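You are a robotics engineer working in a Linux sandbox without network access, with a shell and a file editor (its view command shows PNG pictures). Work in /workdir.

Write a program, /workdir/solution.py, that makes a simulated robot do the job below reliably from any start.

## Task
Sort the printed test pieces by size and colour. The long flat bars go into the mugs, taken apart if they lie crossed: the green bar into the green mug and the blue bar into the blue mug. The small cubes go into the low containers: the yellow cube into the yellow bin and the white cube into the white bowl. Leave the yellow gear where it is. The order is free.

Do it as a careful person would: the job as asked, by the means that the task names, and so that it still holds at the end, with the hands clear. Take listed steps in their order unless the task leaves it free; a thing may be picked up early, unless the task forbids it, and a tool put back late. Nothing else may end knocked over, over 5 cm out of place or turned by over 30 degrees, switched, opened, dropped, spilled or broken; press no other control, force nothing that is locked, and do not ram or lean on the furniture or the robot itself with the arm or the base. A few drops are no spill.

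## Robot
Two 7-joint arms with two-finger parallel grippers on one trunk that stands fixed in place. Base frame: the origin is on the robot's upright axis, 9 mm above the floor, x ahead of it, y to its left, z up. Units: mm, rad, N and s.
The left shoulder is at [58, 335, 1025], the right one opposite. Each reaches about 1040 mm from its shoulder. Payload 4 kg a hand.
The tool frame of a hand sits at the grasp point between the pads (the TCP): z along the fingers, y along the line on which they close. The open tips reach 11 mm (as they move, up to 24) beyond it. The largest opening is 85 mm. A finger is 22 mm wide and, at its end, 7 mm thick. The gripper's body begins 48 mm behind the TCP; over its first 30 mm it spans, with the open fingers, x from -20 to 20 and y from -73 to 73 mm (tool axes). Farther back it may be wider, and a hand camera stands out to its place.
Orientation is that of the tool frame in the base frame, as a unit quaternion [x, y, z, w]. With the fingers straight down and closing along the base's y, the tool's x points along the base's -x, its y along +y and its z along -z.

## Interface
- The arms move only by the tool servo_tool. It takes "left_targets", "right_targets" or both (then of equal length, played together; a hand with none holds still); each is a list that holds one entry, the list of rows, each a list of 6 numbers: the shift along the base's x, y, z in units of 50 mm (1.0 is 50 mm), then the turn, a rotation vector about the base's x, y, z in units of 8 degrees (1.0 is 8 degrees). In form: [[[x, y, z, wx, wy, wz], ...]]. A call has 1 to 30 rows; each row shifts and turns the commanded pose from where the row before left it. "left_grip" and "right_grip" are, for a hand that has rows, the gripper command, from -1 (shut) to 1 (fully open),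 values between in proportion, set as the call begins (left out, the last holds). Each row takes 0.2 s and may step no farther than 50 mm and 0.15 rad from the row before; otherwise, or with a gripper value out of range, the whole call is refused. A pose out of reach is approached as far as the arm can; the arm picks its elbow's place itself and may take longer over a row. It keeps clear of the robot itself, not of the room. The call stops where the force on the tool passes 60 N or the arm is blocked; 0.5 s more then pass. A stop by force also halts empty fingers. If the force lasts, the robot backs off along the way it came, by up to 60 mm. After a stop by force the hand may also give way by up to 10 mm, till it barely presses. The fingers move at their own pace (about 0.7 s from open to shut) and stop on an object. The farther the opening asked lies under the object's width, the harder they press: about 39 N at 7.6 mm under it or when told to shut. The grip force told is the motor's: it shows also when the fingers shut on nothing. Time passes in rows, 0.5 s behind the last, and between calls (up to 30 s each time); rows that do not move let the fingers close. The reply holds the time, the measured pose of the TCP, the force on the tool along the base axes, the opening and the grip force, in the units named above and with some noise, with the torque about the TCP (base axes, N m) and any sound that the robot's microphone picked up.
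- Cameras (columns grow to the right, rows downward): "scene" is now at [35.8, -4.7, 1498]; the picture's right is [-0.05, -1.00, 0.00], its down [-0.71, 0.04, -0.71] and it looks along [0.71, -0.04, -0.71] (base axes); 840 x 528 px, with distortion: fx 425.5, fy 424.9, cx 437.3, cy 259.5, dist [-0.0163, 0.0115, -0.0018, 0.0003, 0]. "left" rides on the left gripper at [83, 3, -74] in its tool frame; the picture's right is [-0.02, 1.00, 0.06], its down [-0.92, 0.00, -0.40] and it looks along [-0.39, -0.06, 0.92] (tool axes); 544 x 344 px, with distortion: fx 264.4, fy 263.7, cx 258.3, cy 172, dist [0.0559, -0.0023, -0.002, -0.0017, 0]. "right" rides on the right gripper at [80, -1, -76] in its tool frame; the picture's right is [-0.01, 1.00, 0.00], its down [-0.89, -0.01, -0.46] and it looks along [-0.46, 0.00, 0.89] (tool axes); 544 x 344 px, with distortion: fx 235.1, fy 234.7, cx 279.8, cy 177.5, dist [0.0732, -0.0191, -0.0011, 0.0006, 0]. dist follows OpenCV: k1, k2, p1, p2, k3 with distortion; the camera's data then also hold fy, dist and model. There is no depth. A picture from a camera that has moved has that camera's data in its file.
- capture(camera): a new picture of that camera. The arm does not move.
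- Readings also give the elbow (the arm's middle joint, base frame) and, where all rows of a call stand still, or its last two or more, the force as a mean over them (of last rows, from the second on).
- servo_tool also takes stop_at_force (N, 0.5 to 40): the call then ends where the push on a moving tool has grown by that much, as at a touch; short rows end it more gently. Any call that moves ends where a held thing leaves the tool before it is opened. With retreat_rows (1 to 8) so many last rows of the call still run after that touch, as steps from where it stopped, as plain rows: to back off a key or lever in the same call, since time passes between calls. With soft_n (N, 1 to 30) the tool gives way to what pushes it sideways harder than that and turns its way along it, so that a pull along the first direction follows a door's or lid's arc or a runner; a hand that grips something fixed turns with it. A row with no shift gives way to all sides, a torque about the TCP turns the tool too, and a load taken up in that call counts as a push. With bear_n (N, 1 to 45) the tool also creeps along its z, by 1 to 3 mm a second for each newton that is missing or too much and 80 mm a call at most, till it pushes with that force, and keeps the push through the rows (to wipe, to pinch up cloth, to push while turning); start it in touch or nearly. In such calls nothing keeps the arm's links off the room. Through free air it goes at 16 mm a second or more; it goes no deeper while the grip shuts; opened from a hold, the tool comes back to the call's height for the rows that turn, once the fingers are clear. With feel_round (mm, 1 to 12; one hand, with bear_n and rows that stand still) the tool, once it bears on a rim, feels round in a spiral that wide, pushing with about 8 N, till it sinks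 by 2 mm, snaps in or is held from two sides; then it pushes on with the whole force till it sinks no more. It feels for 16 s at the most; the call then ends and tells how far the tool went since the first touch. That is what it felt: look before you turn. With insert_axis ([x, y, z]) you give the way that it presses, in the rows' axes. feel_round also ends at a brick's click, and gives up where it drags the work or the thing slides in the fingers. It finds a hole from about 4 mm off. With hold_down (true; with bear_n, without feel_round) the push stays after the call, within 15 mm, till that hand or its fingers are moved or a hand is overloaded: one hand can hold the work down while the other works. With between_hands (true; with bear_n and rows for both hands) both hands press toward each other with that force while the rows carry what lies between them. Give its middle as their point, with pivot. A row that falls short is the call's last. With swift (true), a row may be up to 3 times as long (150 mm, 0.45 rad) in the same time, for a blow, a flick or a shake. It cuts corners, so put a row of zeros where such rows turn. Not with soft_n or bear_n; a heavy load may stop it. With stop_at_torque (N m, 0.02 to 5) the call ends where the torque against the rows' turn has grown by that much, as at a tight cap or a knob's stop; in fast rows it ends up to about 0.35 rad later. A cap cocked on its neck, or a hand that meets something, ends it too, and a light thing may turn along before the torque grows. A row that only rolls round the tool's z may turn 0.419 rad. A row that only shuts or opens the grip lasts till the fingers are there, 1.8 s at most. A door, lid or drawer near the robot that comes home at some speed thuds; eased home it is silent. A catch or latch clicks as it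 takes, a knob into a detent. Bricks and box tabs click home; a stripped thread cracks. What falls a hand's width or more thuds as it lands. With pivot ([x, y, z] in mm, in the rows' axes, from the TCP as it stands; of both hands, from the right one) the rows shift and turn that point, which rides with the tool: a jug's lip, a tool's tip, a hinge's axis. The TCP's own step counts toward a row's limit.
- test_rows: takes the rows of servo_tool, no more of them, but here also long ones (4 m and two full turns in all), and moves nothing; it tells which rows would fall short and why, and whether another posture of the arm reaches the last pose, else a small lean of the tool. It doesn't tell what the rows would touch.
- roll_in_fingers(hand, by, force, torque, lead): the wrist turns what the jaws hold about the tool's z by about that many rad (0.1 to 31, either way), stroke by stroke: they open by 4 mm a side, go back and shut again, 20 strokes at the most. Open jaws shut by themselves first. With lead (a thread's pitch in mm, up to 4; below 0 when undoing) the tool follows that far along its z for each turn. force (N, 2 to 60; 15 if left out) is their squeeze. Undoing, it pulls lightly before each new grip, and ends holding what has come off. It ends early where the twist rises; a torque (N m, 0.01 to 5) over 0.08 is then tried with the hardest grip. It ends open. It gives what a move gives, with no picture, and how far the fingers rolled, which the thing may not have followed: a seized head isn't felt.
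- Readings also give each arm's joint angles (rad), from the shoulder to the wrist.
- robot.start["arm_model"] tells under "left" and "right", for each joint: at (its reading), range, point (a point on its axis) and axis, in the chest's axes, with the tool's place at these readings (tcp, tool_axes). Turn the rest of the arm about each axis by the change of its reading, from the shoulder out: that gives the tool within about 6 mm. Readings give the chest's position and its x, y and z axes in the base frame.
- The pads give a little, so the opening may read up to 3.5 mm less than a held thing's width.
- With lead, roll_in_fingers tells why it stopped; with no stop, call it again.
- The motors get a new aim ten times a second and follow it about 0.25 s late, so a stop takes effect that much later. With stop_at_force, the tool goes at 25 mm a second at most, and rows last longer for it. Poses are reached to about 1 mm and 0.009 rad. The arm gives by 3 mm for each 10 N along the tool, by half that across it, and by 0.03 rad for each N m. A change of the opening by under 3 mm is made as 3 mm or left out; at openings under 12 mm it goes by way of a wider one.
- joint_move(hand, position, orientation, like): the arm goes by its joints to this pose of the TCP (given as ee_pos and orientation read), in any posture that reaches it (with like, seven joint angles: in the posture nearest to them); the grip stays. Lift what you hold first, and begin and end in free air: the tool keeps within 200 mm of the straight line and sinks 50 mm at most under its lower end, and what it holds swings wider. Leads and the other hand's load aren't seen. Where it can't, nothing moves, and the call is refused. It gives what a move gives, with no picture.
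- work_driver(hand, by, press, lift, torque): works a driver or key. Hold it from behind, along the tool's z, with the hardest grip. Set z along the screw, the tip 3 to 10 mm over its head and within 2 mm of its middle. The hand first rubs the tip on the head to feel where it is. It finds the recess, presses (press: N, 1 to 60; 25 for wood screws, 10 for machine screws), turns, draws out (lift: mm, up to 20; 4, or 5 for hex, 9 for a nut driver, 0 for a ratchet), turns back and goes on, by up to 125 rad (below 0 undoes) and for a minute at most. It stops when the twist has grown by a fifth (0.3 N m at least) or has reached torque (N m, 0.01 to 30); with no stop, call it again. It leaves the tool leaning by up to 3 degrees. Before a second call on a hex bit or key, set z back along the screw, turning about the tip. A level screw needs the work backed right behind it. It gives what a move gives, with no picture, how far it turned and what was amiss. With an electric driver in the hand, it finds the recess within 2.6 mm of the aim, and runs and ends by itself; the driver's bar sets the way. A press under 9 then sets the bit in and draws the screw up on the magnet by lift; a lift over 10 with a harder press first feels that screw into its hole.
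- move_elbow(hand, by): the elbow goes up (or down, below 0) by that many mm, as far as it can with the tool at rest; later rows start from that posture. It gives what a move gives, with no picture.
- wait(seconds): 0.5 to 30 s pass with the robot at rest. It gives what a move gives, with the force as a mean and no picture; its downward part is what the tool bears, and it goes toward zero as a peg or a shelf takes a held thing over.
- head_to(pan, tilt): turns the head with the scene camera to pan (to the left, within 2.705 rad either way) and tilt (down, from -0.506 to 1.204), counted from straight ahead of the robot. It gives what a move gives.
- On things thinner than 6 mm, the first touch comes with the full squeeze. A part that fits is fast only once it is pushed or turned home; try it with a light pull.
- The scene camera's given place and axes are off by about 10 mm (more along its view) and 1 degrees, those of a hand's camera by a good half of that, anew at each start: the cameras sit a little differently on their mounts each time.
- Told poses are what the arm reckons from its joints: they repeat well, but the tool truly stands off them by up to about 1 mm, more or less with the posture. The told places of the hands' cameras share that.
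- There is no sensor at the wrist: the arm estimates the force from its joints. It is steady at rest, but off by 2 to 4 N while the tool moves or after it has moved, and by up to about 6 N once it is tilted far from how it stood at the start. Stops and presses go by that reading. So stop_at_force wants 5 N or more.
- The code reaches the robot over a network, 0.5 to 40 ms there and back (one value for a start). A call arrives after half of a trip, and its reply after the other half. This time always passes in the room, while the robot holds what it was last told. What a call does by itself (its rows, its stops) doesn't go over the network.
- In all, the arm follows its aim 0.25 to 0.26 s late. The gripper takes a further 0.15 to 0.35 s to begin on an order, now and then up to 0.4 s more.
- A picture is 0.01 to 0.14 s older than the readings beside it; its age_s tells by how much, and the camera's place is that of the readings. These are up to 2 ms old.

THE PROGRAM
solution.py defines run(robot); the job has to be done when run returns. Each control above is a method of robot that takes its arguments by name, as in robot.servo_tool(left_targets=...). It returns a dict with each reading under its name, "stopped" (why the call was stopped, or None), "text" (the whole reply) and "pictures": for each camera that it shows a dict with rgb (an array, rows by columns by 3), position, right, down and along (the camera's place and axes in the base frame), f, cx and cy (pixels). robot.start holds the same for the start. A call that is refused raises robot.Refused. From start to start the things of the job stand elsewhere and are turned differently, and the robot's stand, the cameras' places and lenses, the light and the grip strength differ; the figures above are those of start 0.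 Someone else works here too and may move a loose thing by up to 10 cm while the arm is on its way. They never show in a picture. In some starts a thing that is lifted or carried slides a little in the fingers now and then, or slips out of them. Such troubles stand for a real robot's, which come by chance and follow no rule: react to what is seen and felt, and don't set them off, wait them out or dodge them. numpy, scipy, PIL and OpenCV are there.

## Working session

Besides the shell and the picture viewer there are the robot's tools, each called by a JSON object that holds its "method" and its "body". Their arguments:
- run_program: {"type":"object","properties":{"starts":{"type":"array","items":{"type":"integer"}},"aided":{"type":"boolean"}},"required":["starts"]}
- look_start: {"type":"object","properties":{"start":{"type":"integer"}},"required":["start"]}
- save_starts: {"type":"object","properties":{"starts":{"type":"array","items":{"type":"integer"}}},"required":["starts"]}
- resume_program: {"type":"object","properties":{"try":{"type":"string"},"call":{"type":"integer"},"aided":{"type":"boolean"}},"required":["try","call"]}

Start 0 reads:
time_s: 0.0
left_ee_pos: [487.7, 238.7, 1061.5]
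left_orientation: [0.0, 1.0, 0.0, 0.0]
left_ft_force: [0.0, 0.0, 0.0]
left_wrist_torque: [0.0, 0.0, 0.0]
left_gripper_width: 85.1
left_grasp_force: 0.0
left_joint angles: [-0.447, 0.503, -1.075, 1.414, 0.44, 1.482, 2.531]
left_elbow: [234.9, 423.1, 1395.9]
right_ee_pos: [435.6, -147.2, 1081.9]
right_orientation: [0.0, 1.0, 0.0, 0.0]
right_ft_force: [0.0, 0.0, 0.0]
right_wrist_torque: [0.0, 0.0, 0.0]
right_gripper_width: 85.1
right_grasp_force: 0.1
right_joint angles: [-0.052, 0.332, -0.714, 1.428, 0.215, 1.463, 2.484]
right_elbow: [192.0, -344.0, 1423.9]
chest position: [-0.0, -0.0, 1024.8]
chest axes: [[1.0, 0.0, 0.0], [0.0, 1.0, 0.0], [0.0, 0.0, 1.0]]
head pan, tilt: [-0.051, 0.787]
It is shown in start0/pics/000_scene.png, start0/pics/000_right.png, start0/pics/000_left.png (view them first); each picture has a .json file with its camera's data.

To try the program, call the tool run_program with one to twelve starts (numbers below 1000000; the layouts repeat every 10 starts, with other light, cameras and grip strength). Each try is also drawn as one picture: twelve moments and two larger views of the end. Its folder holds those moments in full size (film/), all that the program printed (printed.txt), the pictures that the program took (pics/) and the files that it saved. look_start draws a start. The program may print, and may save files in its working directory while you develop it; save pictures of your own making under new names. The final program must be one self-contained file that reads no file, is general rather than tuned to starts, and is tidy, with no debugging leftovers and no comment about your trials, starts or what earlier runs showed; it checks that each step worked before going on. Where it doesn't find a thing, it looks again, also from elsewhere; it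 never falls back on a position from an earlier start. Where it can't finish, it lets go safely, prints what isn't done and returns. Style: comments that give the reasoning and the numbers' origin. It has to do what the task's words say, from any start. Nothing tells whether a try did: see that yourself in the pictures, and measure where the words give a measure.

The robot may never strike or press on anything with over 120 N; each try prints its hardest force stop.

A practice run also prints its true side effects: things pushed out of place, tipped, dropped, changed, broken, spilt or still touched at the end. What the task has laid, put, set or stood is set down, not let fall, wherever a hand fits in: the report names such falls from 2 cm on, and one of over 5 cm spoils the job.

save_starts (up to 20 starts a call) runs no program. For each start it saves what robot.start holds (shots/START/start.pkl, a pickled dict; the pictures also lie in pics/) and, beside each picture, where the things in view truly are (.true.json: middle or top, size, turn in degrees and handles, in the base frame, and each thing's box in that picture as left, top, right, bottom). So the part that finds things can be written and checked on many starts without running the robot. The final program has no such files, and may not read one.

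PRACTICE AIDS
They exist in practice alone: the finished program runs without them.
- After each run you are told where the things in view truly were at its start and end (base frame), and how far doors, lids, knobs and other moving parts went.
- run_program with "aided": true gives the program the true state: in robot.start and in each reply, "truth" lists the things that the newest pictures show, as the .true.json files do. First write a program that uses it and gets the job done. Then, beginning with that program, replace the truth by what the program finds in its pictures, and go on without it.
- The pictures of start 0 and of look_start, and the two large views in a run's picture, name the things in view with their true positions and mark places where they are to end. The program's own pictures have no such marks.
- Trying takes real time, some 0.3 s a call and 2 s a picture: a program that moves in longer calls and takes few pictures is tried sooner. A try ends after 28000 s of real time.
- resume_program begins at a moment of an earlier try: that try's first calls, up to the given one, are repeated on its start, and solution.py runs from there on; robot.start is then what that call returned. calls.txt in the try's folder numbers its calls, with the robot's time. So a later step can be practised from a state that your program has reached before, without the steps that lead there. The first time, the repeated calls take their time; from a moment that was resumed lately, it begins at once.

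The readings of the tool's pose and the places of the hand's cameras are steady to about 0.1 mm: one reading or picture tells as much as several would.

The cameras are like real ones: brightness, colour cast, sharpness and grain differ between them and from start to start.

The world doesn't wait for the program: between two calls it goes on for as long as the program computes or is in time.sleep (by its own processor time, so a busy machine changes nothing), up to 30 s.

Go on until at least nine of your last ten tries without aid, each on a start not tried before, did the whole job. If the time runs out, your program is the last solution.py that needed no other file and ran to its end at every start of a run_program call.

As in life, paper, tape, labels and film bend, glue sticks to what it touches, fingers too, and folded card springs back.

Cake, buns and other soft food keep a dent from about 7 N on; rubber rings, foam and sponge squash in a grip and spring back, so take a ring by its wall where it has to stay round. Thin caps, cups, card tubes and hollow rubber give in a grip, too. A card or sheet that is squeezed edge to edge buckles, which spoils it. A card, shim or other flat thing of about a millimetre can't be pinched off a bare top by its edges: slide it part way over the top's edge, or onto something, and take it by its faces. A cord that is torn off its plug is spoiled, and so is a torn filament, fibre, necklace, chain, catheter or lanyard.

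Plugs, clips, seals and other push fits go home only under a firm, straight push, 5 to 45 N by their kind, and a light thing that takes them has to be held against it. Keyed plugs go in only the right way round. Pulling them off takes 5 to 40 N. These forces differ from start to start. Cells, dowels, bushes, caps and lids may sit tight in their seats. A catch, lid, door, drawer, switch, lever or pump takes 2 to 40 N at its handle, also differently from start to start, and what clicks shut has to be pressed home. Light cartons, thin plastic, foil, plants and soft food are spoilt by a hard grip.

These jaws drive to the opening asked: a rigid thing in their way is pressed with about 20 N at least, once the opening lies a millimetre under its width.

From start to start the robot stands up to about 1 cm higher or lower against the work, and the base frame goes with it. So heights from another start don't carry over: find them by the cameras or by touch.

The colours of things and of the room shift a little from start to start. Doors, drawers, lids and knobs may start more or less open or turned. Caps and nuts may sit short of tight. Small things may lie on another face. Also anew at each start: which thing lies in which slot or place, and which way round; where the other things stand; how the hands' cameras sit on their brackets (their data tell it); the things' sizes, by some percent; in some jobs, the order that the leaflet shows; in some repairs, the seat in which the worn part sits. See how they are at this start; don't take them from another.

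```bash
cd /workdir; ls -laR . | head -50; cat start0/pics/*.json; nproc; python3 -c "import cv2, scipy, numpy; print(cv2.__version__, scipy.__version__, numpy.__version__)"
```

```text
.:
total 16
drwxr-xr-x  4 agent agent 4096 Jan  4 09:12 .
drwxr-xr-x 22 root  root  4096 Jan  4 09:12 ..
drwxr-xr-x  2 agent agent 4096 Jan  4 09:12 pics
drwxr-xr-x  3 agent agent 4096 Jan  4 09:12 start0

./pics:
total 8
drwxr-xr-x 2 agent agent 4096 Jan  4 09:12 .
drwxr-xr-x 4 agent agent 4096 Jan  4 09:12 ..

./start0:
total 12
drwxr-xr-x 3 agent agent 4096 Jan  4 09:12 .
drwxr-xr-x 4 agent agent 4096 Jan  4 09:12 ..
drwxr-xr-x 2 agent agent 4096 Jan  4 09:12 pics

./start0/pics:
total 1144
drwxr-xr-x 2 agent agent   4096 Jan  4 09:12 .
drwxr-xr-x 3 agent agent   4096 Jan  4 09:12 ..
-rw-r--r-- 1 agent agent    276 Jan  1  1970 000_left.json
-rw-r--r-- 1 agent agent 264812 Jan  1  1970 000_left.png
-rw-r--r-- 1 agent agent    277 Jan  1  1970 000_right.json
-rw-r--r-- 1 agent agent 275393 Jan  1  1970 000_right.png
-rw-r--r-- 1 agent agent    274 Jan  1  1970 000_scene.json
-rw-r--r-- 1 agent agent 605313 Jan  1  1970 000_scene.png
{"position": [405.0, 240.8, 1136.5], "right": [0.0209, 0.9981, -0.0571], "down": [0.9187, 0.0034, 0.3949], "along": [0.3943, -0.0607, -0.9169], "f": 264.4, "cx": 258.3, "cy": 172.0, "fy": 263.7, "dist": [0.0559, -0.0023, -0.002, -0.0017, 0], "model": "radial", "age_s": 0.019}{"position": [353.7, -148.4, 1158.0], "right": [0.0136, 0.9999, 0.0002], "down": [0.8872, -0.0122, 0.4613], "along": [0.4612, -0.0062, -0.8873], "f": 235.1, "cx": 279.8, "cy": 177.5, "fy": 234.7, "dist": [0.0732, -0.0191, -0.0011, 0.0006, 0], "model": "radial", "age_s": 0.042}{"position": [35.8, -4.7, 1498.0], "right": [-0.0511, -0.9987, 0.0], "down": [-0.7072, 0.0362, -0.7061], "along":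 [0.7052, -0.0361, -0.7081], "f": 425.5, "cx": 437.3, "cy": 259.5, "fy": 424.9, "dist": [-0.0163, 0.0115, -0.0018, 0.0003, 0], "model": "radial", "age_s": 0.017}2
4.12.0 1.16.1 2.3.5
```

View /workdir/start0/pics/000_scene.png

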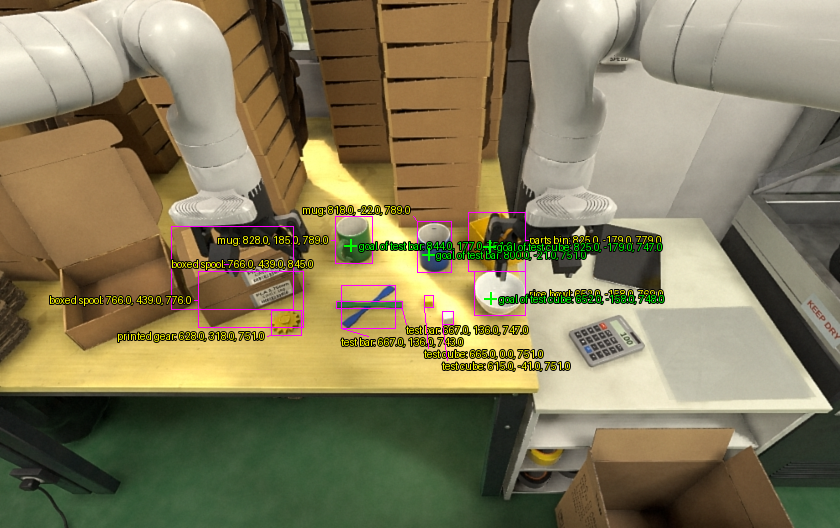

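View /workdir/start0/pics/000_right.png

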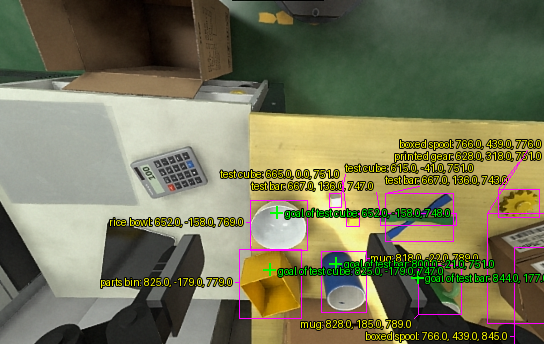

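View /workdir/start0/pics/000_left.png

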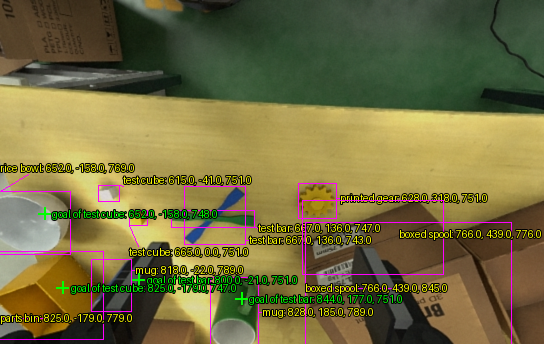

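{"method": "save_starts", "body": {"starts": [0,1,2,3,4,5,6,7,8,9,10,11,12,13,14,15,16,17,18,19]}}

```text
shots/0: start.pkl, pics/000_scene.true.json, pics/000_right.true.json, pics/000_left.true.json
shots/1: start.pkl, pics/000_scene.true.json, pics/000_right.true.json, pics/000_left.true.json
shots/2: start.pkl, pics/000_scene.true.json, pics/000_right.true.json, pics/000_left.true.json
shots/3: start.pkl, pics/000_scene.true.json, pics/000_right.true.json, pics/000_left.true.json
shots/4: start.pkl, pics/000_scene.true.json, pics/000_right.true.json, pics/000_left.true.json
shots/5: start.pkl, pics/000_scene.true.json, pics/000_right.true.json, pics/000_left.true.json
shots/6: start.pkl, pics/000_scene.true.json, pics/000_right.true.json, pics/000_left.true.json
shots/7: start.pkl, pics/000_scene.true.json, pics/000_right.true.json, pics/000_left.true.json
shots/8: start.pkl, pics/000_scene.true.json, pics/000_right.true.json, pics/000_left.true.json
shots/9: start.pkl, pics/000_scene.true.json, pics/000_right.true.json, pics/000_left.true.json
shots/10: start.pkl, pics/000_scene.true.json, pics/000_right.true.json, pics/000_left.true.json
shots/11: start.pkl, pics/000_scene.true.json, pics/000_right.true.json, pics/000_left.true.json
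shots/12: start.pkl, pics/000_scene.true.json, pics/000_right.true.json, pics/000_left.true.json
shots/13: start.pkl, pics/000_scene.true.json, pics/000_right.true.json, pics/000_left.true.json
shots/14: start.pkl, pics/000_scene.true.json, pics/000_right.true.json, pics/000_left.true.json
shots/15: start.pkl, pics/000_scene.true.json, pics/000_right.true.json, pics/000_left.true.json
shots/16: start.pkl, pics/000_scene.true.json, pics/000_right.true.json, pics/000_left.true.json
shots/17: start.pkl, pics/000_scene.true.json, pics/000_right.true.json, pics/000_left.true.json
shots/18: start.pkl, pics/000_scene.true.json, pics/000_right.true.json, pics/000_left.true.json
shots/19: start.pkl, pics/000_scene.true.json, pics/000_right.true.json, pics/000_left.true.json
```

```bash
cd /workdir; ls shots/0/pics; cat shots/0/pics/000_scene.true.json; echo; python3 -c "
import pickle
d=pickle.load(open('shots/0/start.pkl','rb'))
for k,v in d.items():
    if k=='pictures':
        for c,p in v.items(): print(c,{a:(b if a!='rgb' else b.shape) for a,b in p.items()})
    else: print(k,v)
"
```

```text
000_left.json
000_left.png
000_left.true.json
000_right.json
000_right.png
000_right.true.json
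000_scene.json
000_scene.png
000_scene.true.json
{"time_s": 0.0, "things": [{"name": "test bar", "centre": [667.0, 136.0, 747.0], "size": [150.0, 20.0, 4.0], "yaw": -94.0, "tilt": 0, "foot_top_z": [745.0, 749.0], "box": [336, 301, 402, 308]}, {"name": "mug", "centre": [828.0, 185.0, 789.0], "size": [116.0, 78.0, 95.0], "yaw": 154.0, "tilt": 0, "foot_top_z": [741.0, 836.0], "handles": [[780.0, 208.0, 797.0]], "box": [335, 216, 372, 263]}, {"name": "test bar", "centre": [667.0, 136.0, 743.0], "size": [150.0, 20.0, 4.0], "yaw": -44.0, "tilt": 0, "foot_top_z": [741.0, 745.0], "box": [341, 285, 395, 328]}, {"name": "mug", "centre": [818.0, -22.0, 789.0], "size": [116.0, 78.0, 95.0], "yaw": -3.0, "tilt": 0, "foot_top_z": [741.0, 836.0], "handles": [[872.0, -25.0, 797.0]], "box": [417, 221, 451, 272]}, {"name": "test cube", "centre": [665.0, 0.0, 751.0], "size": [20.0, 20.0, 20.0], "yaw": -88.0, "tilt": 0, "foot_top_z": [741.0, 761.0], "box": [424, 295, 433, 307]}, {"name": "parts bin", "centre": [825.0, -179.0, 779.0], "size": [96.0, 118.0, 75.0], "yaw": 112.0, "tilt": 0, "foot_top_z": [741.0, 816.0], "box": [468, 212, 525, 271]}, {"name": "test cube", "centre": [615.0, -41.0, 751.0], "size": [20.0, 20.0, 20.0], "yaw": -171.0, "tilt": 0, "foot_top_z": [741.0, 761.0], "box": [442, 311, 453, 324]}, {"name": "rice bowl", "centre": [652.0, -158.0, 769.0], "size": [111.0, 108.0, 56.0], "yaw": -105.0, "tilt": 0, "foot_top_z": [741.0, 797.0], "box": [474, 271, 525, 315]}, {"name": "printed gear", "centre": [628.0, 318.0, 751.0], "size": [59.0, 59.0, 19.0], "yaw": -94.0, "tilt": 0, "foot_top_z": [741.0, 760.0], "box": [271, 310, 301, 335]}, {"name": "boxed spool", "centre": [766.0, 439.0, 845.0], "size": [210.0, 210.0, 69.0], "yaw": -61.0, "tilt": 0, "foot_top_z": [810.0, 879.0], "box":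 [171, 226, 293, 309]}, {"name": "boxed spool", "centre": [766.0, 439.0, 776.0], "size": [210.0, 210.0, 69.0], "yaw": -63.0, "tilt": 0, "foot_top_z": [741.0, 810.0], "box": [198, 271, 303, 327]}]}
stopped None
text time_s: 0.0
left_ee_pos: [487.7, 238.7, 1061.5]
left_orientation: [0.0, 1.0, 0.0, 0.0]
left_ft_force: [0.0, 0.0, 0.0]
left_wrist_torque: [0.0, 0.0, 0.0]
left_gripper_width: 85.1
left_grasp_force: 0.0
left_joint angles: [-0.447, 0.503, -1.075, 1.414, 0.44, 1.482, 2.531]
left_elbow: [234.9, 423.1, 1395.9]
right_ee_pos: [435.6, -147.2, 1081.9]
right_orientation: [0.0, 1.0, 0.0, 0.0]
right_ft_force: [0.0, 0.0, 0.0]
right_wrist_torque: [0.0, 0.0, 0.0]
right_gripper_width: 85.1
right_grasp_force: 0.1
right_joint angles: [-0.052, 0.332, -0.714, 1.428, 0.215, 1.463, 2.484]
right_elbow: [192.0, -344.0, 1423.9]
chest position: [-0.0, -0.0, 1024.8]
chest axes: [[1.0, 0.0, 0.0], [0.0, 1.0, 0.0], [0.0, 0.0, 1.0]]
head pan, tilt: [-0.051, 0.787]
time_s 0.0
left_ee_pos [487.7, 238.7, 1061.5]
left_orientation [0.0, 1.0, 0.0, 0.0]
left_ft_force [0.0, 0.0, 0.0]
left_wrist_torque [0.0, 0.0, 0.0]
left_gripper_width 85.1
left_grasp_force 0.0
left_joint angles [-0.447, 0.503, -1.075, 1.414, 0.44, 1.482, 2.531]
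left_elbow [234.9, 423.1, 1395.9]
right_ee_pos [435.6, -147.2, 1081.9]
right_orientation [0.0, 1.0, 0.0, 0.0]
right_ft_force [0.0, 0.0, 0.0]
right_wrist_torque [0.0, 0.0, 0.0]
right_gripper_width 85.1
right_grasp_force 0.1
right_joint angles [-0.052, 0.332, -0.714, 1.428, 0.215, 1.463, 2.484]
right_elbow [192.0, -344.0, 1423.9]
chest position [-0.0, -0.0, 1024.8]
chest axes [[1.0, 0.0, 0.0], [0.0, 1.0, 0.0], [0.0, 0.0, 1.0]]
head pan, tilt [-0.051, 0.787]
scene {'position': array([  35.8,   -4.7, 1498. ]), 'right': array([-0.0511, -0.9987,  0.    ]), 'down': array([-0.7072,  0.0362, -0.7061]), 'along': array([ 0.7052, -0.0361, -0.7081]), 'f': 425.5, 'cx': 437.3, 'cy': 259.5, 'fy': 424.9, 'dist': array([-0.0163,  0.0115, -0.0018,  0.0003,  0.    ]), 'model': 'radial', 'age_s': 0.017, 'rgb': (528, 840, 3)}
right {'position': array([ 353.7, -148.4, 1158. ]), 'right': array([1.360e-02, 9.999e-01, 2.000e-04]), 'down': array([ 0.8872, -0.0122,  0.4613]), 'along': array([ 0.4612, -0.0062, -0.8873]), 'f': 235.1, 'cx': 279.8, 'cy': 177.5, 'fy': 234.7, 'dist': array([ 0.0732, -0.0191, -0.0011,  0.0006,  0.    ]), 'model': 'radial', 'age_s': 0.042, 'rgb': (344, 544, 3)}
left {'position': array([ 405. ,  240.8, 1136.5]), 'right': array([ 0.0209,  0.9981, -0.0571]), 'down': array([0.9187, 0.0034, 0.3949]), 'along': array([ 0.3943, -0.0607, -0.9169]), 'f': 264.4, 'cx': 258.3, 'cy': 172.0, 'fy': 263.7, 'dist': array([ 0.0559, -0.0023, -0.002 , -0.0017,  0.    ]), 'model': 'radial', 'age_s': 0.019, 'rgb': (344, 544, 3)}
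arm_model {'left': {'at': [-0.4475, 0.503, -1.0746, 1.41302, 0.44, 1.48231, 2.53038], 'range': [[-3.05433, 3.05433], [-2.19911, 2.19911], [-3.05433, 3.05433], [0.03491, 2.53073], [-3.05433, 3.05433], [-2.04204, 2.04204], [-3.05433, 3.05433]], 'point': [[60.0, 330.0, -128.4], [57.7, 334.8, 0.0], [146.4, 384.5, 184.3], [234.7, 423.5, 371.3], [401.5, 299.4, 355.5], [487.8, 238.7, 346.1], [487.7, 238.7, 178.6]], 'axis': [[0.0, 0.0, -1.0], [-0.4327, 0.9015, 0.0], [0.4346, 0.2086, 0.8761], [0.4886, 0.7626, -0.4239], [0.8155, -0.5719, -0.089], [0.5742, 0.8187, 0.0003], [-0.0003, 0.0006, -1.0]], 'slides': [False, False, False, False, False, False, False], 'tcp': [487.6, 238.8, 36.6], 'tool_axes': [[-1.0, 0.0004, 0.0003], [0.0004, 1.0, 0.0006], [-0.0003, 0.0006, -1.0]]}, 'right': {'at': [-0.05184, 0.33074, -0.71436, 1.42733, 0.21555, 1.46206, 2.48325], 'range': [[-3.05433, 3.05433], [-2.19911, 2.19911], [-3.05433, 3.05433], [0.03491, 2.53073], [-3.05433, 3.05433], [-2.04204, 2.04204], [-3.05433, 3.05433]], 'point': [[60.0, -330.0, -128.4], [59.7, -335.4, 0.0], [127.6, -345.3, 199.0], [192.2, -343.8, 399.3], [352.4, -212.0, 378.2], [435.6, -147.4, 366.8], [435.5, -147.1, 199.3]], 'axis': [[0.0, 0.0, 1.0], [0.0518, 0.9987, 0.0], [-0.3244, 0.0168, -0.9458], [-0.5796, 0.7867, 0.2128], [-0.7863, -0.6084, 0.1077], [-0.612, 0.7909, 0.0002], [-0.0005, -0.0006, 1.0]], 'slides': [False, False, False, False, False, False, False], 'tcp': [435.6, -147.1, 57.3], 'tool_axes': [[-1.0, -0.0002, -0.0005], [-0.0002, 1.0, 0.0006], [0.0005, 0.0006, -1.0]]}}
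```

```bash
cd /workdir; mkdir -p tmp; python3 -c "
import cv2,numpy as np
ims=[cv2.imread(f'shots/{i}/pics/000_scene.png')[150:420,150:690] for i in range(10)]
ims=[cv2.resize(i,None,fx=1.6,fy=1.6,interpolation=cv2.INTER_CUBIC) for i in ims]
cv2.imwrite('tmp/a.png',np.vstack([np.hstack(ims[i:i+2]) for i in (0,2,4)]))
cv2.imwrite('tmp/b.png',np.vstack([np.hstack(ims[i:i+2]) for i in (6,8)]))
"
```

```text
(no output)
```

View /workdir/tmp/a.png

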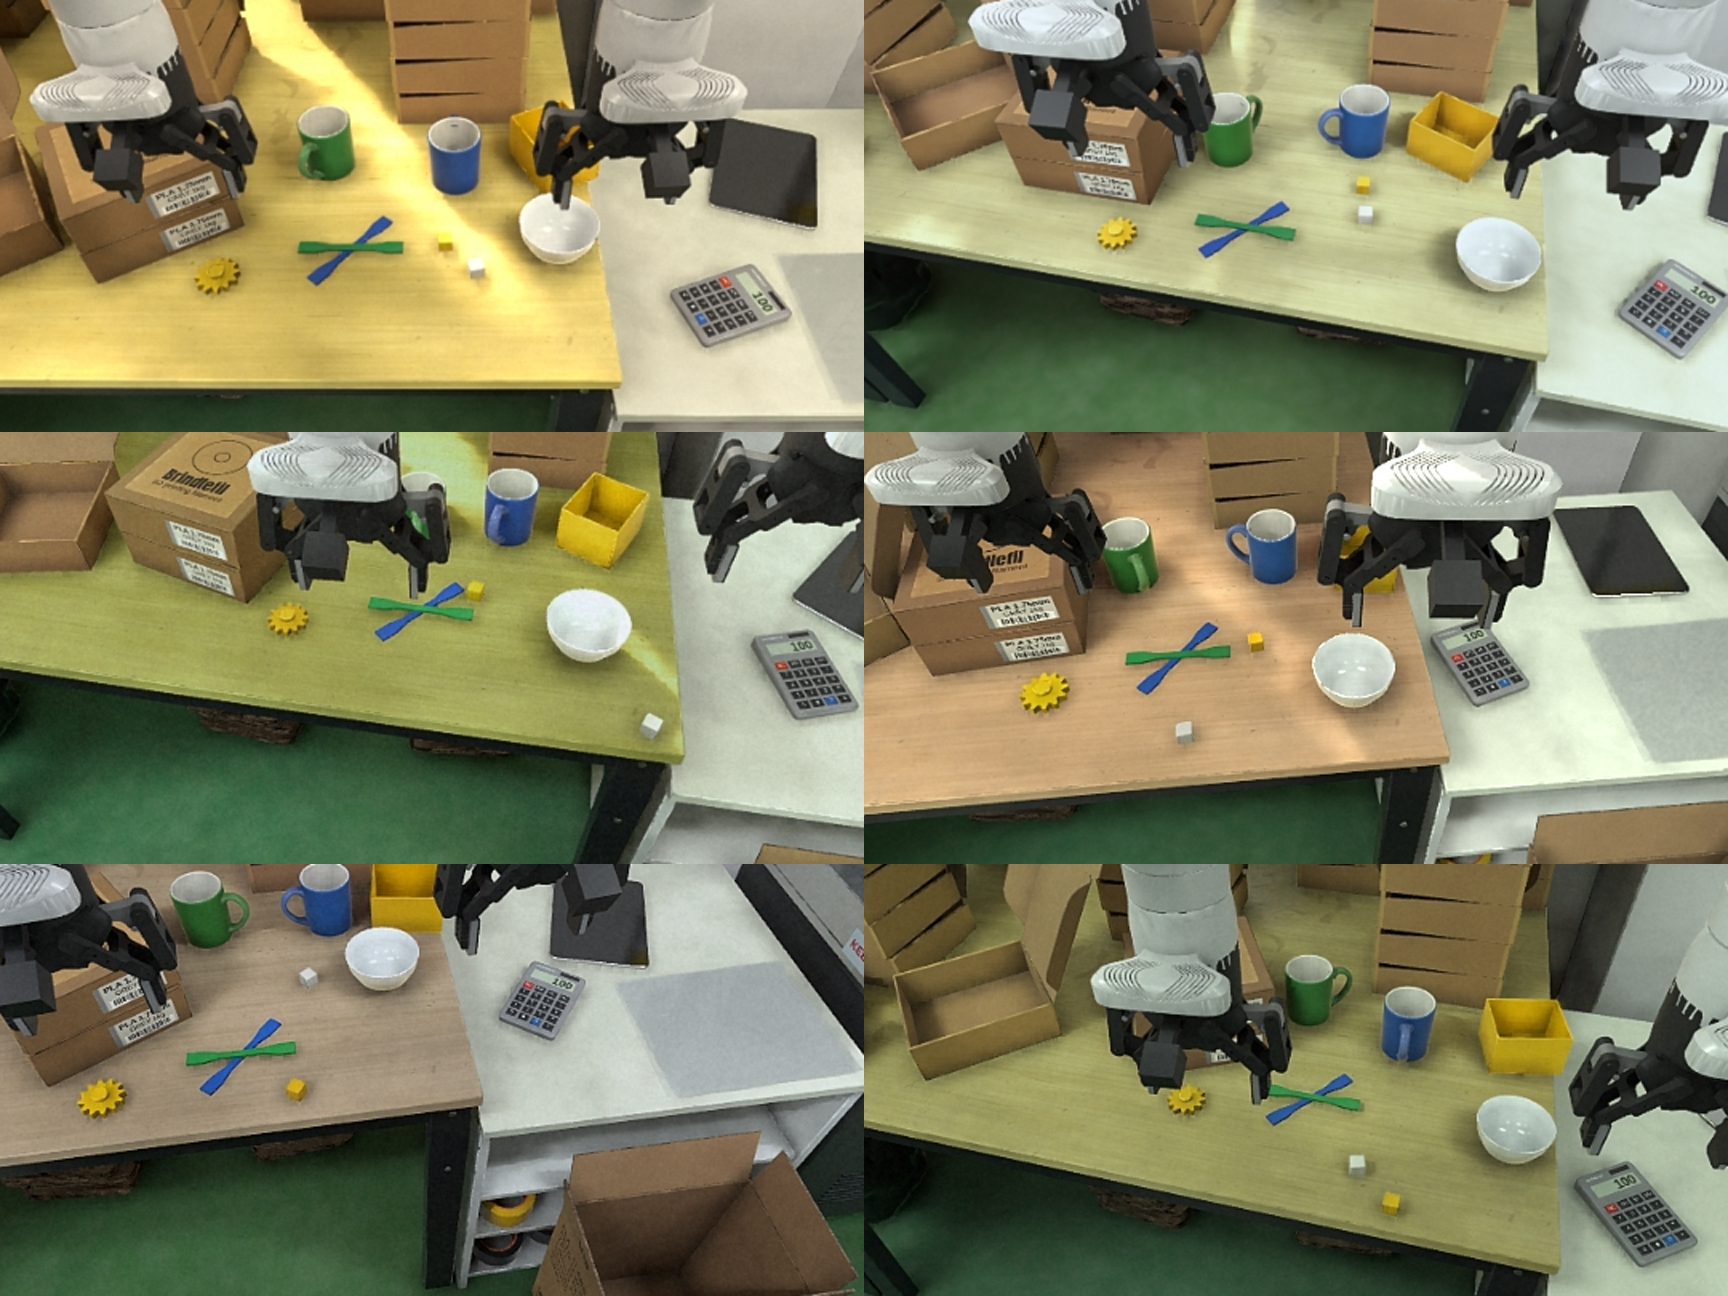

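View /workdir/tmp/b.png

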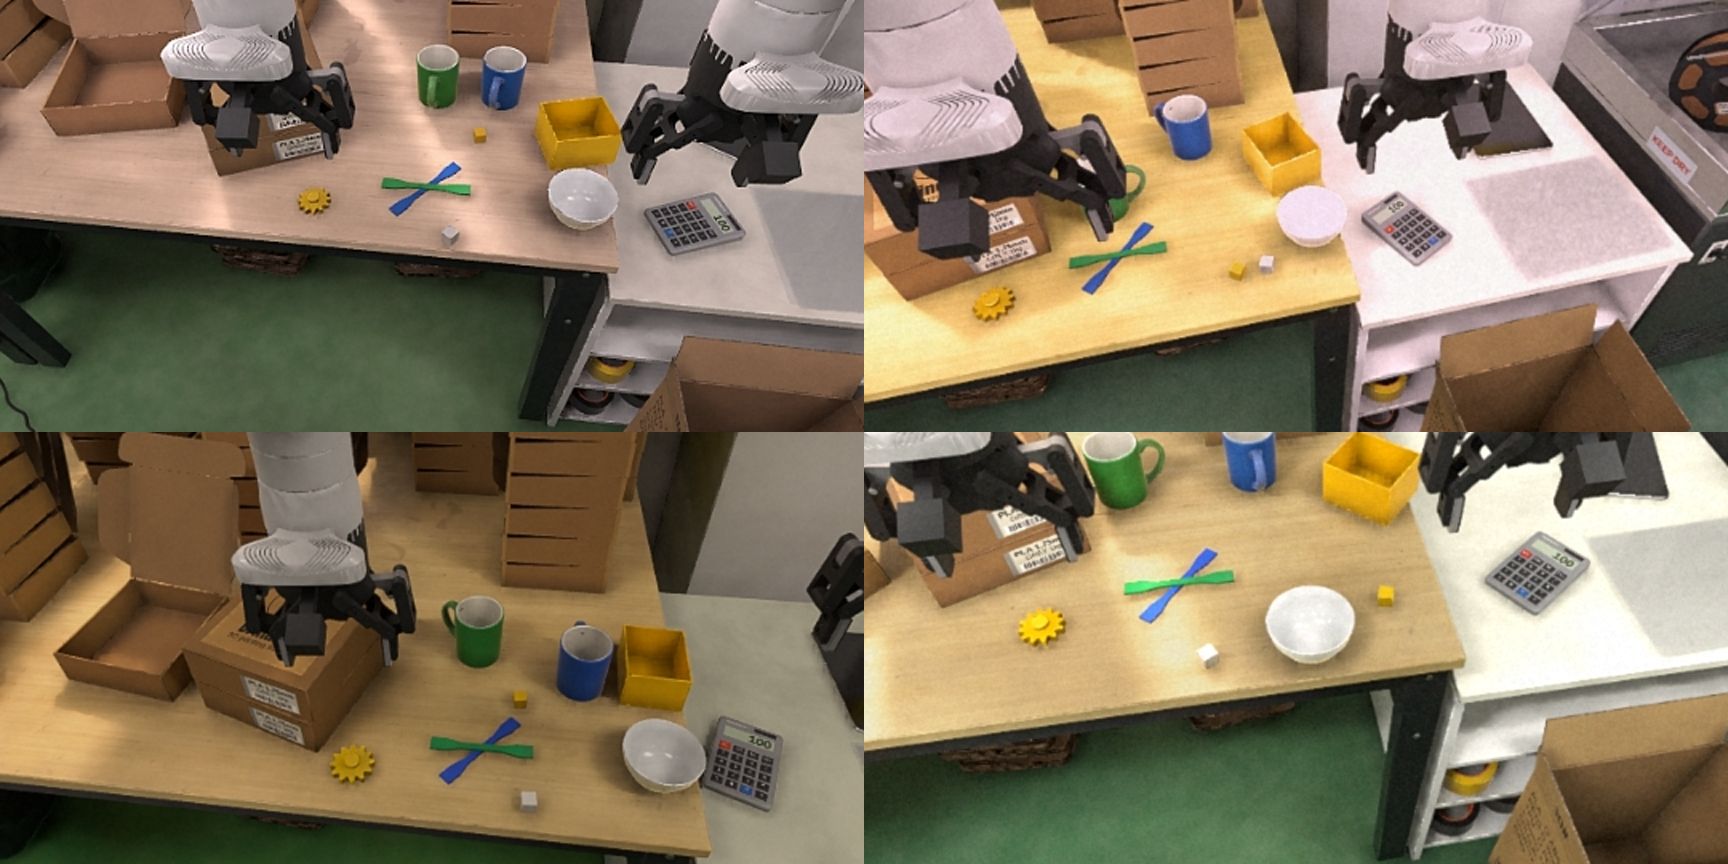

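```bash
cd /workdir; python3 -c "
import json,pickle
for i in range(20):
    d=pickle.load(open(f'shots/{i}/start.pkl','rb'))
    print('---',i,d['left_ee_pos'],d['right_ee_pos'],d['head pan, tilt'],d['chest position'])
    seen=[]
    for c in ('scene','left','right'):
        for t in json.load(open(f'shots/{i}/pics/000_{c}.true.json'))['things']:
            k=(t['name'],tuple(t['centre']))
            if k in seen: continue
            seen.append(k)
            if i<12 or t['name'] in('test bar',): print('  ',t['name'],[int(x) for x in t['centre']],[int(x) for x in t['size']],int(t['yaw']),t['tilt'],t['foot_top_z'])
"
```

```text
--- 0 [487.7, 238.7, 1061.5] [435.6, -147.2, 1081.9] [-0.051, 0.787] [-0.0, -0.0, 1024.8]
   test bar [667, 136, 747] [150, 20, 4] -94 0 [745.0, 749.0]
   mug [828, 185, 789] [116, 78, 95] 154 0 [741.0, 836.0]
   test bar [667, 136, 743] [150, 20, 4] -44 0 [741.0, 745.0]
   mug [818, -22, 789] [116, 78, 95] -3 0 [741.0, 836.0]
   test cube [665, 0, 751] [20, 20, 20] -88 0 [741.0, 761.0]
   parts bin [825, -179, 779] [96, 118, 75] 112 0 [741.0, 816.0]
   test cube [615, -41, 751] [20, 20, 20] -171 0 [741.0, 761.0]
   rice bowl [652, -158, 769] [111, 108, 56] -105 0 [741.0, 797.0]
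   printed gear [628, 318, 751] [59, 59, 19] -94 0 [741.0, 760.0]
   boxed spool [766, 439, 845] [210, 210, 69] -61 0 [810.0, 879.0]
   boxed spool [766, 439, 776] [210, 210, 69] -63 0 [741.0, 810.0]
--- 1 [402.6, 222.1, 1126.8] [435.2, -147.9, 1096.4] [0.143, 0.831] [0.0, 0.1, 1024.9]
   test bar [631, 202, 758] [150, 20, 4] -94 0 [756.0, 760.0]
   mug [805, 251, 799] [116, 78, 95] -34 0 [752.0, 847.0]
   test bar [631, 202, 754] [150, 20, 4] -44 0 [752.0, 756.0]
   mug [834, 65, 799] [116, 78, 95] 115 0 [752.0, 847.0]
   test cube [737, 36, 762] [20, 20, 20] -180 0 [752.0, 772.0]
   parts bin [844, -99, 787] [95, 115, 70] -30 0 [752.0, 822.0]
   test cube [676, 28, 762] [20, 20, 20] -175 0 [752.0, 772.0]
   rice bowl [604, -155, 779] [111, 109, 54] 38 0 [752.0, 806.0]
   printed gear [593, 385, 761] [55, 55, 17] -94 0 [752.0, 769.0]
--- 2 [444.6, 117.5, 1082.5] [416.0, -195.7, 1153.5] [0.101, 0.824] [-0.1, 0.1, 1024.8]
   test bar [707, 103, 764] [150, 20, 4] -93 0 [762.0, 766.0]
   mug [851, 122, 806] [116, 78, 95] -177 0 [758.0, 853.0]
   test bar [707, 103, 760] [150, 20, 4] -43 0 [758.0, 762.0]
   mug [876, -8, 806] [116, 78, 95] 160 0 [758.0, 853.0]
   test cube [746, 28, 768] [20, 20, 20] 162 0 [758.0, 778.0]
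   parts bin [893, -157, 796] [93, 113, 75] 61 0 [758.0, 833.0]
   test cube [538, -202, 768] [20, 20, 20] 151 0 [758.0, 778.0]
   rice bowl [671, -125, 784] [111, 108, 51] 98 0 [758.0, 809.0]
   printed gear [668, 286, 767] [55, 55, 17] -93 0 [758.0, 776.0]
--- 3 [474.2, 265.4, 1074.2] [368.4, -72.8, 1150.4] [0.017, 0.798] [0.1, -0.0, 1024.8]
   test bar [658, 211, 748] [150, 20, 4] -84 0 [746.0, 750.0]
   mug [807, 300, 789] [116, 78, 95] -150 0 [742.0, 837.0]
   test bar [658, 211, 744] [150, 20, 4] -34 0 [742.0, 746.0]
   mug [849, 102, 789] [116, 78, 95] 82 0 [742.0, 837.0]
   test cube [680, 100, 752] [20, 20, 20] 16 0 [742.0, 762.0]
   parts bin [853, -65, 779] [97, 112, 74] 88 0 [742.0, 816.0]
   test cube [523, 180, 752] [20, 20, 20] 13 0 [742.0, 762.0]
   rice bowl [605, -42, 769] [111, 108, 55] -155 0 [742.0, 796.0]
   printed gear [588, 384, 752] [62, 62, 19] -84 0 [742.0, 761.0]
   boxed spool [741, 473, 845] [210, 210, 69] -76 0 [811.0, 880.0]
--- 4 [439.1, 136.4, 1110.7] [410.5, -207.5, 1140.0] [-0.246, 0.885] [-0.0, 0.1, 1024.7]
   test bar [669, 66, 756] [150, 20, 4] -96 0 [754.0, 758.0]
   mug [937, 73, 797] [116, 78, 95] -110 0 [750.0, 845.0]
   test bar [669, 66, 752] [150, 20, 4] -46 0 [750.0, 754.0]
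   mug [919, -88, 797] [116, 78, 95] 98 0 [750.0, 845.0]
   test cube [584, 2, 760] [20, 20, 20] -130 0 [750.0, 770.0]
   parts bin [910, -237, 785] [95, 115, 72] 165 0 [750.0, 821.0]
   test cube [790, -49, 760] [20, 20, 20] 27 0 [750.0, 770.0]
   rice bowl [772, -162, 777] [112, 109, 56] 80 0 [750.0, 805.0]
   printed gear [640, 251, 759] [57, 57, 18] -96 0 [750.0, 768.0]
--- 5 [432.5, 157.3, 1075.1] [410.8, -206.7, 1082.8] [0.161, 0.745] [0.0, 0.1, 1024.8]
   test bar [735, 102, 748] [150, 20, 4] -96 0 [746.0, 750.0]
   mug [944, 116, 790] [116, 78, 95] -67 0 [742.0, 837.0]
   test bar [735, 102, 744] [150, 20, 4] -46 0 [742.0, 746.0]
   mug [855, -32, 790] [116, 78, 95] 176 0 [742.0, 837.0]
   test cube [558, -26, 752] [20, 20, 20] 170 0 [742.0, 762.0]
   parts bin [885, -217, 779] [96, 113, 74] -173 0 [742.0, 816.0]
   test cube [614, 23, 752] [20, 20, 20] 10 0 [742.0, 762.0]
   rice bowl [683, -185, 769] [104, 101, 54] 159 0 [742.0, 796.0]
   printed gear [703, 286, 751] [55, 55, 18] -96 0 [742.0, 760.0]
--- 6 [430.7, 161.1, 1091.9] [398.3, -229.8, 1100.0] [0.044, 0.822] [0.1, -0.0, 1024.7]
   test bar [660, 27, 761] [150, 20, 4] -95 0 [759.0, 763.0]
   mug [879, 15, 803] [116, 78, 95] 171 0 [755.0, 850.0]
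   test bar [660, 27, 757] [150, 20, 4] -45 0 [755.0, 759.0]
   mug [878, -105, 803] [116, 78, 95] 162 0 [755.0, 850.0]
   test cube [780, -66, 765] [20, 20, 20] 8 0 [755.0, 775.0]
   parts bin [765, -235, 791] [100, 116, 72] -169 0 [755.0, 827.0]
   test cube [558, -13, 765] [20, 20, 20] 47 0 [755.0, 775.0]
   rice bowl [613, -220, 781] [108, 105, 52] 69 0 [755.0, 807.0]
   printed gear [625, 211, 764] [53, 53, 17] -95 0 [755.0, 772.0]
--- 7 [351.3, 134.1, 1157.7] [418.8, -189.8, 1114.0] [-0.199, 0.787] [-0.0, -0.1, 1024.9]
   test bar [661, 175, 749] [150, 20, 4] -89 0 [747.0, 751.0]
   mug [772, 179, 791] [116, 78, 95] -84 0 [743.0, 838.0]
   test bar [661, 175, 745] [150, 20, 4] -39 0 [743.0, 747.0]
   mug [909, 55, 791] [116, 78, 95] 49 0 [743.0, 838.0]
   test cube [585, -6, 753] [20, 20, 20] 145 0 [743.0, 763.0]
   parts bin [806, -114, 779] [97, 119, 72] -72 0 [743.0, 816.0]
   test cube [588, -52, 753] [20, 20, 20] -110 0 [743.0, 763.0]
   rice bowl [644, -136, 770] [112, 109, 53] -5 0 [743.0, 796.0]
--- 8 [446.6, 109.5, 1087.7] [411.9, -356.2, 1142.4] [0.007, 0.723] [-0.1, 0.0, 1024.8]
   test bar [584, -39, 751] [150, 20, 4] -97 0 [749.0, 753.0]
   mug [793, -26, 792] [116, 78, 95] 52 0 [745.0, 840.0]
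   test bar [584, -39, 747] [150, 20, 4] -47 0 [745.0, 749.0]
   mug [728, -201, 792] [116, 78, 95] -2 0 [745.0, 840.0]
   test cube [671, -101, 755] [20, 20, 20] -177 0 [745.0, 765.0]
   parts bin [716, -313, 779] [95, 113, 69] -100 0 [745.0, 814.0]
   test cube [492, -98, 755] [20, 20, 20] 179 0 [745.0, 765.0]
   rice bowl [544, -284, 771] [109, 106, 53] 112 0 [745.0, 798.0]
   printed gear [555, 146, 754] [61, 61, 19] -97 0 [745.0, 764.0]
   boxed spool [716, 252, 848] [210, 210, 69] -113 0 [814.0, 883.0]
   boxed spool [716, 252, 779] [210, 210, 69] -115 0 [745.0, 814.0]
--- 9 [432.6, 154.9, 1104.2] [400.6, -226.5, 1114.9] [-0.18, 0.888] [-0.1, 0.0, 1024.7]
   test bar [699, 68, 763] [150, 20, 4] -91 0 [761.0, 765.0]
   mug [911, 126, 805] [116, 78, 95] -75 0 [757.0, 852.0]
   test bar [699, 68, 759] [150, 20, 4] -41 0 [757.0, 761.0]
   mug [893, -62, 805] [116, 78, 95] -174 0 [757.0, 852.0]
   test cube [618, -206, 767] [20, 20, 20] 163 0 [757.0, 777.0]
   parts bin [836, -234, 793] [99, 114, 71] -43 0 [757.0, 829.0]
   test cube [562, 38, 767] [20, 20, 20] 118 0 [757.0, 777.0]
   rice bowl [565, -94, 783] [111, 108, 52] 93 0 [757.0, 810.0]
   printed gear [652, 249, 766] [57, 57, 18] -91 0 [757.0, 776.0]
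--- 10 [420.5, 186.2, 1076.1] [428.9, -165.2, 1069.0] [0.227, 0.941] [-0.1, -0.1, 1024.8]
   test bar [667, 136, 747] [150, 20, 4] -94 0 [745.0, 749.0]
   mug [828, 185, 789] [116, 78, 95] 154 0 [741.0, 836.0]
   test bar [667, 136, 743] [150, 20, 4] -44 0 [741.0, 745.0]
   mug [818, -22, 789] [116, 78, 95] -3 0 [741.0, 836.0]
   test cube [665, 1, 751] [20, 20, 20] -88 0 [741.0, 761.0]
   parts bin [825, -178, 779] [96, 118, 75] 112 0 [741.0, 816.0]
   test cube [615, -40, 751] [20, 20, 20] -171 0 [741.0, 761.0]
   rice bowl [653, -158, 769] [111, 108, 56] -105 0 [741.0, 797.0]
   printed gear [628, 319, 751] [59, 59, 19] -94 0 [741.0, 760.0]
--- 11 [397.3, 231.5, 1118.1] [443.8, -117.8, 1060.8] [0.059, 0.785] [-0.0, 0.1, 1024.8]
   test bar [631, 202, 758] [150, 20, 4] -94 0 [756.0, 760.0]
   mug [805, 251, 799] [116, 78, 95] -34 0 [752.0, 847.0]
   test bar [631, 202, 754] [150, 20, 4] -44 0 [752.0, 756.0]
   mug [834, 65, 799] [116, 78, 95] 115 0 [752.0, 847.0]
   test cube [737, 36, 762] [20, 20, 20] -180 0 [752.0, 772.0]
   parts bin [844, -99, 787] [95, 115, 70] -30 0 [752.0, 822.0]
   test cube [676, 28, 762] [20, 20, 20] -175 0 [752.0, 772.0]
   rice bowl [604, -155, 779] [111, 109, 54] 38 0 [752.0, 806.0]
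   printed gear [593, 385, 761] [55, 55, 17] -94 0 [752.0, 769.0]
--- 12 [443.6, 122.0, 1126.8] [398.1, -229.9, 1118.6] [0.199, 0.688] [0.1, -0.2, 1024.8]
   test bar [707, 103, 764] [150, 20, 4] -93 0 [762.0, 766.0]
   test bar [707, 103, 760] [150, 20, 4] -43 0 [758.0, 762.0]
--- 13 [487.1, 240.5, 1055.5] [443.0, -123.6, 1126.1] [-0.105, 0.983] [-0.2, 0.1, 1025.0]
   test bar [658, 211, 748] [150, 20, 4] -84 0 [746.0, 750.0]
   test bar [658, 211, 744] [150, 20, 4] -34 0 [742.0, 746.0]
--- 14 [436.0, 147.8, 1120.8] [461.5, -287.2, 1082.0] [0.166, 0.84] [0.1, -0.1, 1024.7]
   test bar [669, 66, 756] [150, 20, 4] -96 0 [754.0, 758.0]
   test bar [669, 66, 752] [150, 20, 4] -46 0 [750.0, 754.0]
--- 15 [355.4, 122.5, 1156.4] [426.8, -171.3, 1109.7] [-0.22, 0.787] [-0.1, 0.0, 1024.8]
   test bar [735, 102, 748] [150, 20, 4] -96 0 [746.0, 750.0]
   test bar [735, 102, 744] [150, 20, 4] -46 0 [742.0, 746.0]
--- 16 [366.5, 85.0, 1150.5] [405.2, -218.5, 1110.0] [0.136, 0.63] [0.2, -0.1, 1024.9]
   test bar [660, 27, 761] [150, 20, 4] -95 0 [759.0, 763.0]
   test bar [660, 27, 757] [150, 20, 4] -45 0 [755.0, 759.0]
--- 17 [426.2, 173.2, 1127.2] [429.2, -165.1, 1056.3] [0.026, 0.824] [-0.1, 0.0, 1024.8]
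   test bar [661, 175, 749] [150, 20, 4] -89 0 [747.0, 751.0]
   test bar [661, 175, 745] [150, 20, 4] -39 0 [743.0, 747.0]
--- 18 [451.2, 87.5, 1115.7] [432.9, -329.9, 1121.9] [-0.147, 0.749] [-0.0, 0.0, 1024.7]
   test bar [584, -39, 751] [150, 20, 4] -97 0 [749.0, 753.0]
   test bar [584, -39, 747] [150, 20, 4] -47 0 [745.0, 749.0]
--- 19 [431.5, 159.7, 1116.2] [420.9, -183.7, 1103.9] [-0.286, 0.773] [0.0, -0.0, 1024.8]
   test bar [699, 68, 763] [150, 20, 4] -91 0 [761.0, 765.0]
   test bar [699, 68, 759] [150, 20, 4] -41 0 [757.0, 761.0]
```

```bash
cd /workdir; python3 -c "
import cv2,numpy as np,json
rows=[]
for i in (0,2,7):
    rows.append(np.hstack([cv2.resize(cv2.imread(f'shots/{i}/pics/000_{c}.png'),(544,344)) for c in ('left','right')]))
cv2.imwrite('tmp/a.png',np.vstack(rows))
import pickle
from scipy.spatial.transform import Rotation as R
for i in range(20):
    d=pickle.load(open(f'shots/{i}/start.pkl','rb'))
    s=''
    for h in ('left','right'):
        p=d['pictures'][h]; M=R.from_quat(d[h+'_orientation']).as_matrix()
        s+=f\"{np.round(M.T@(p['position']-d[h+'_ee_pos']))} {np.round(M.T@p['along'],2)} f{p['f']} {p['rgb'].shape[:2]} | \"
    print(i,s,d['pictures']['scene']['f'],d['pictures']['scene']['rgb'].shape[:2])
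"
```

```text
0 [ 83.   2. -75.] [-0.39 -0.06  0.92] f264.4 (344, 544) | [ 82.  -1. -76.] [-0.46 -0.01  0.89] f235.1 (344, 544) |  425.5 (528, 840)
1 [ 75.  -3. -74.] [-0.38  0.06  0.92] f279.2 (344, 544) | [ 86.  -1. -77.] [-0.44  0.02  0.9 ] f239.0 (344, 544) |  410.5 (528, 840)
2 [ 79.   1. -76.] [-0.36  0.04  0.93] f235.5 (344, 544) | [ 81.  -0. -76.] [-0.36 -0.04  0.93] f274.1 (344, 544) |  433.2 (528, 840)
3 [ 80.  -1. -76.] [-0.4   0.06  0.91] f241.4 (344, 544) | [ 84.  -4. -78.] [-0.42  0.04  0.9 ] f244.9 (344, 544) |  418.3 (528, 840)
4 [ 85.  -5. -79.] [-0.44 -0.01  0.9 ] f225.9 (344, 544) | [ 78.  -6. -77.] [-0.39  0.01  0.92] f225.3 (344, 544) |  424.1 (528, 840)
5 [ 82.  -6. -79.] [-0.35 -0.02  0.94] f274.2 (344, 544) | [ 86.   5. -74.] [-0.44 -0.05  0.89] f267.1 (344, 544) |  424.6 (528, 840)
6 [ 74.  -3. -74.] [-0.46 -0.06  0.89] f230.7 (344, 544) | [ 85.  -6. -80.] [-0.38 -0.02  0.92] f243.7 (344, 544) |  357.1 (528, 840)
7 [ 77.  -1. -80.] [-0.42  0.03  0.91] f244.1 (344, 544) | [ 79.  -4. -76.] [-0.42  0.02  0.91] f276.6 (344, 544) |  366.4 (528, 840)
8 [ 76.   3. -75.] [-0.39 -0.04  0.92] f256.2 (344, 544) | [ 76.   3. -72.] [-0.43 -0.02  0.9 ] f274.7 (344, 544) |  386.6 (528, 840)
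9 [ 80.  -5. -76.] [-0.39 -0.03  0.92] f288.0 (344, 544) | [ 87.   1. -79.] [-0.41 -0.01  0.91] f254.3 (344, 544) |  434.0 (528, 840)
10 [ 80.  -6. -80.] [-0.4   0.05  0.92] f243.1 (344, 544) | [ 81.  -4. -78.] [-0.37  0.06  0.93] f220.2 (344, 544) |  334.0 (528, 840)
11 [ 82.   3. -75.] [-0.36 -0.03  0.93] f290.0 (344, 544) | [ 88.  -0. -79.] [-0.37 -0.05  0.93] f279.9 (344, 544) |  407.9 (528, 840)
12 [ 81.  -6. -76.] [-0.48 -0.01  0.87] f279.6 (344, 544) | [ 78.  -1. -76.] [-0.37  0.    0.93] f245.6 (344, 544) |  363.3 (528, 840)
13 [ 84.   6. -76.] [-0.47  0.05  0.88] f279.6 (344, 544) | [ 85.  -6. -77.] [-0.5   0.06  0.86] f242.8 (344, 544) |  375.9 (528, 840)
14 [ 77.  -1. -74.] [-0.37 -0.04  0.93] f252.7 (344, 544) | [ 82.  -5. -75.] [-0.47  0.05  0.88] f281.8 (344, 544) |  345.0 (528, 840)
15 [ 84.   6. -80.] [-0.37 -0.04  0.93] f280.4 (344, 544) | [ 85.  -1. -78.] [-0.39 -0.04  0.92] f287.6 (344, 544) |  365.7 (528, 840)
16 [ 77.  -5. -76.] [-0.44  0.    0.9 ] f250.8 (344, 544) | [ 82.   0. -76.] [-0.36  0.05  0.93] f237.2 (344, 544) |  344.9 (528, 840)
17 [ 77.   0. -78.] [-0.44 -0.04  0.9 ] f269.6 (344, 544) | [ 80.   3. -75.] [-0.43 -0.    0.9 ] f245.1 (344, 544) |  416.4 (528, 840)
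18 [ 80.  -3. -80.] [-0.44 -0.07  0.89] f233.1 (344, 544) | [ 78.  -5. -75.] [-0.37  0.01  0.93] f235.0 (344, 544) |  453.9 (528, 840)
19 [ 81.  -3. -80.] [-0.4   0.04  0.92] f235.4 (344, 544) | [ 87.  -3. -77.] [-0.47  0.01  0.88] f272.5 (344, 544) |  374.0 (528, 840)
```

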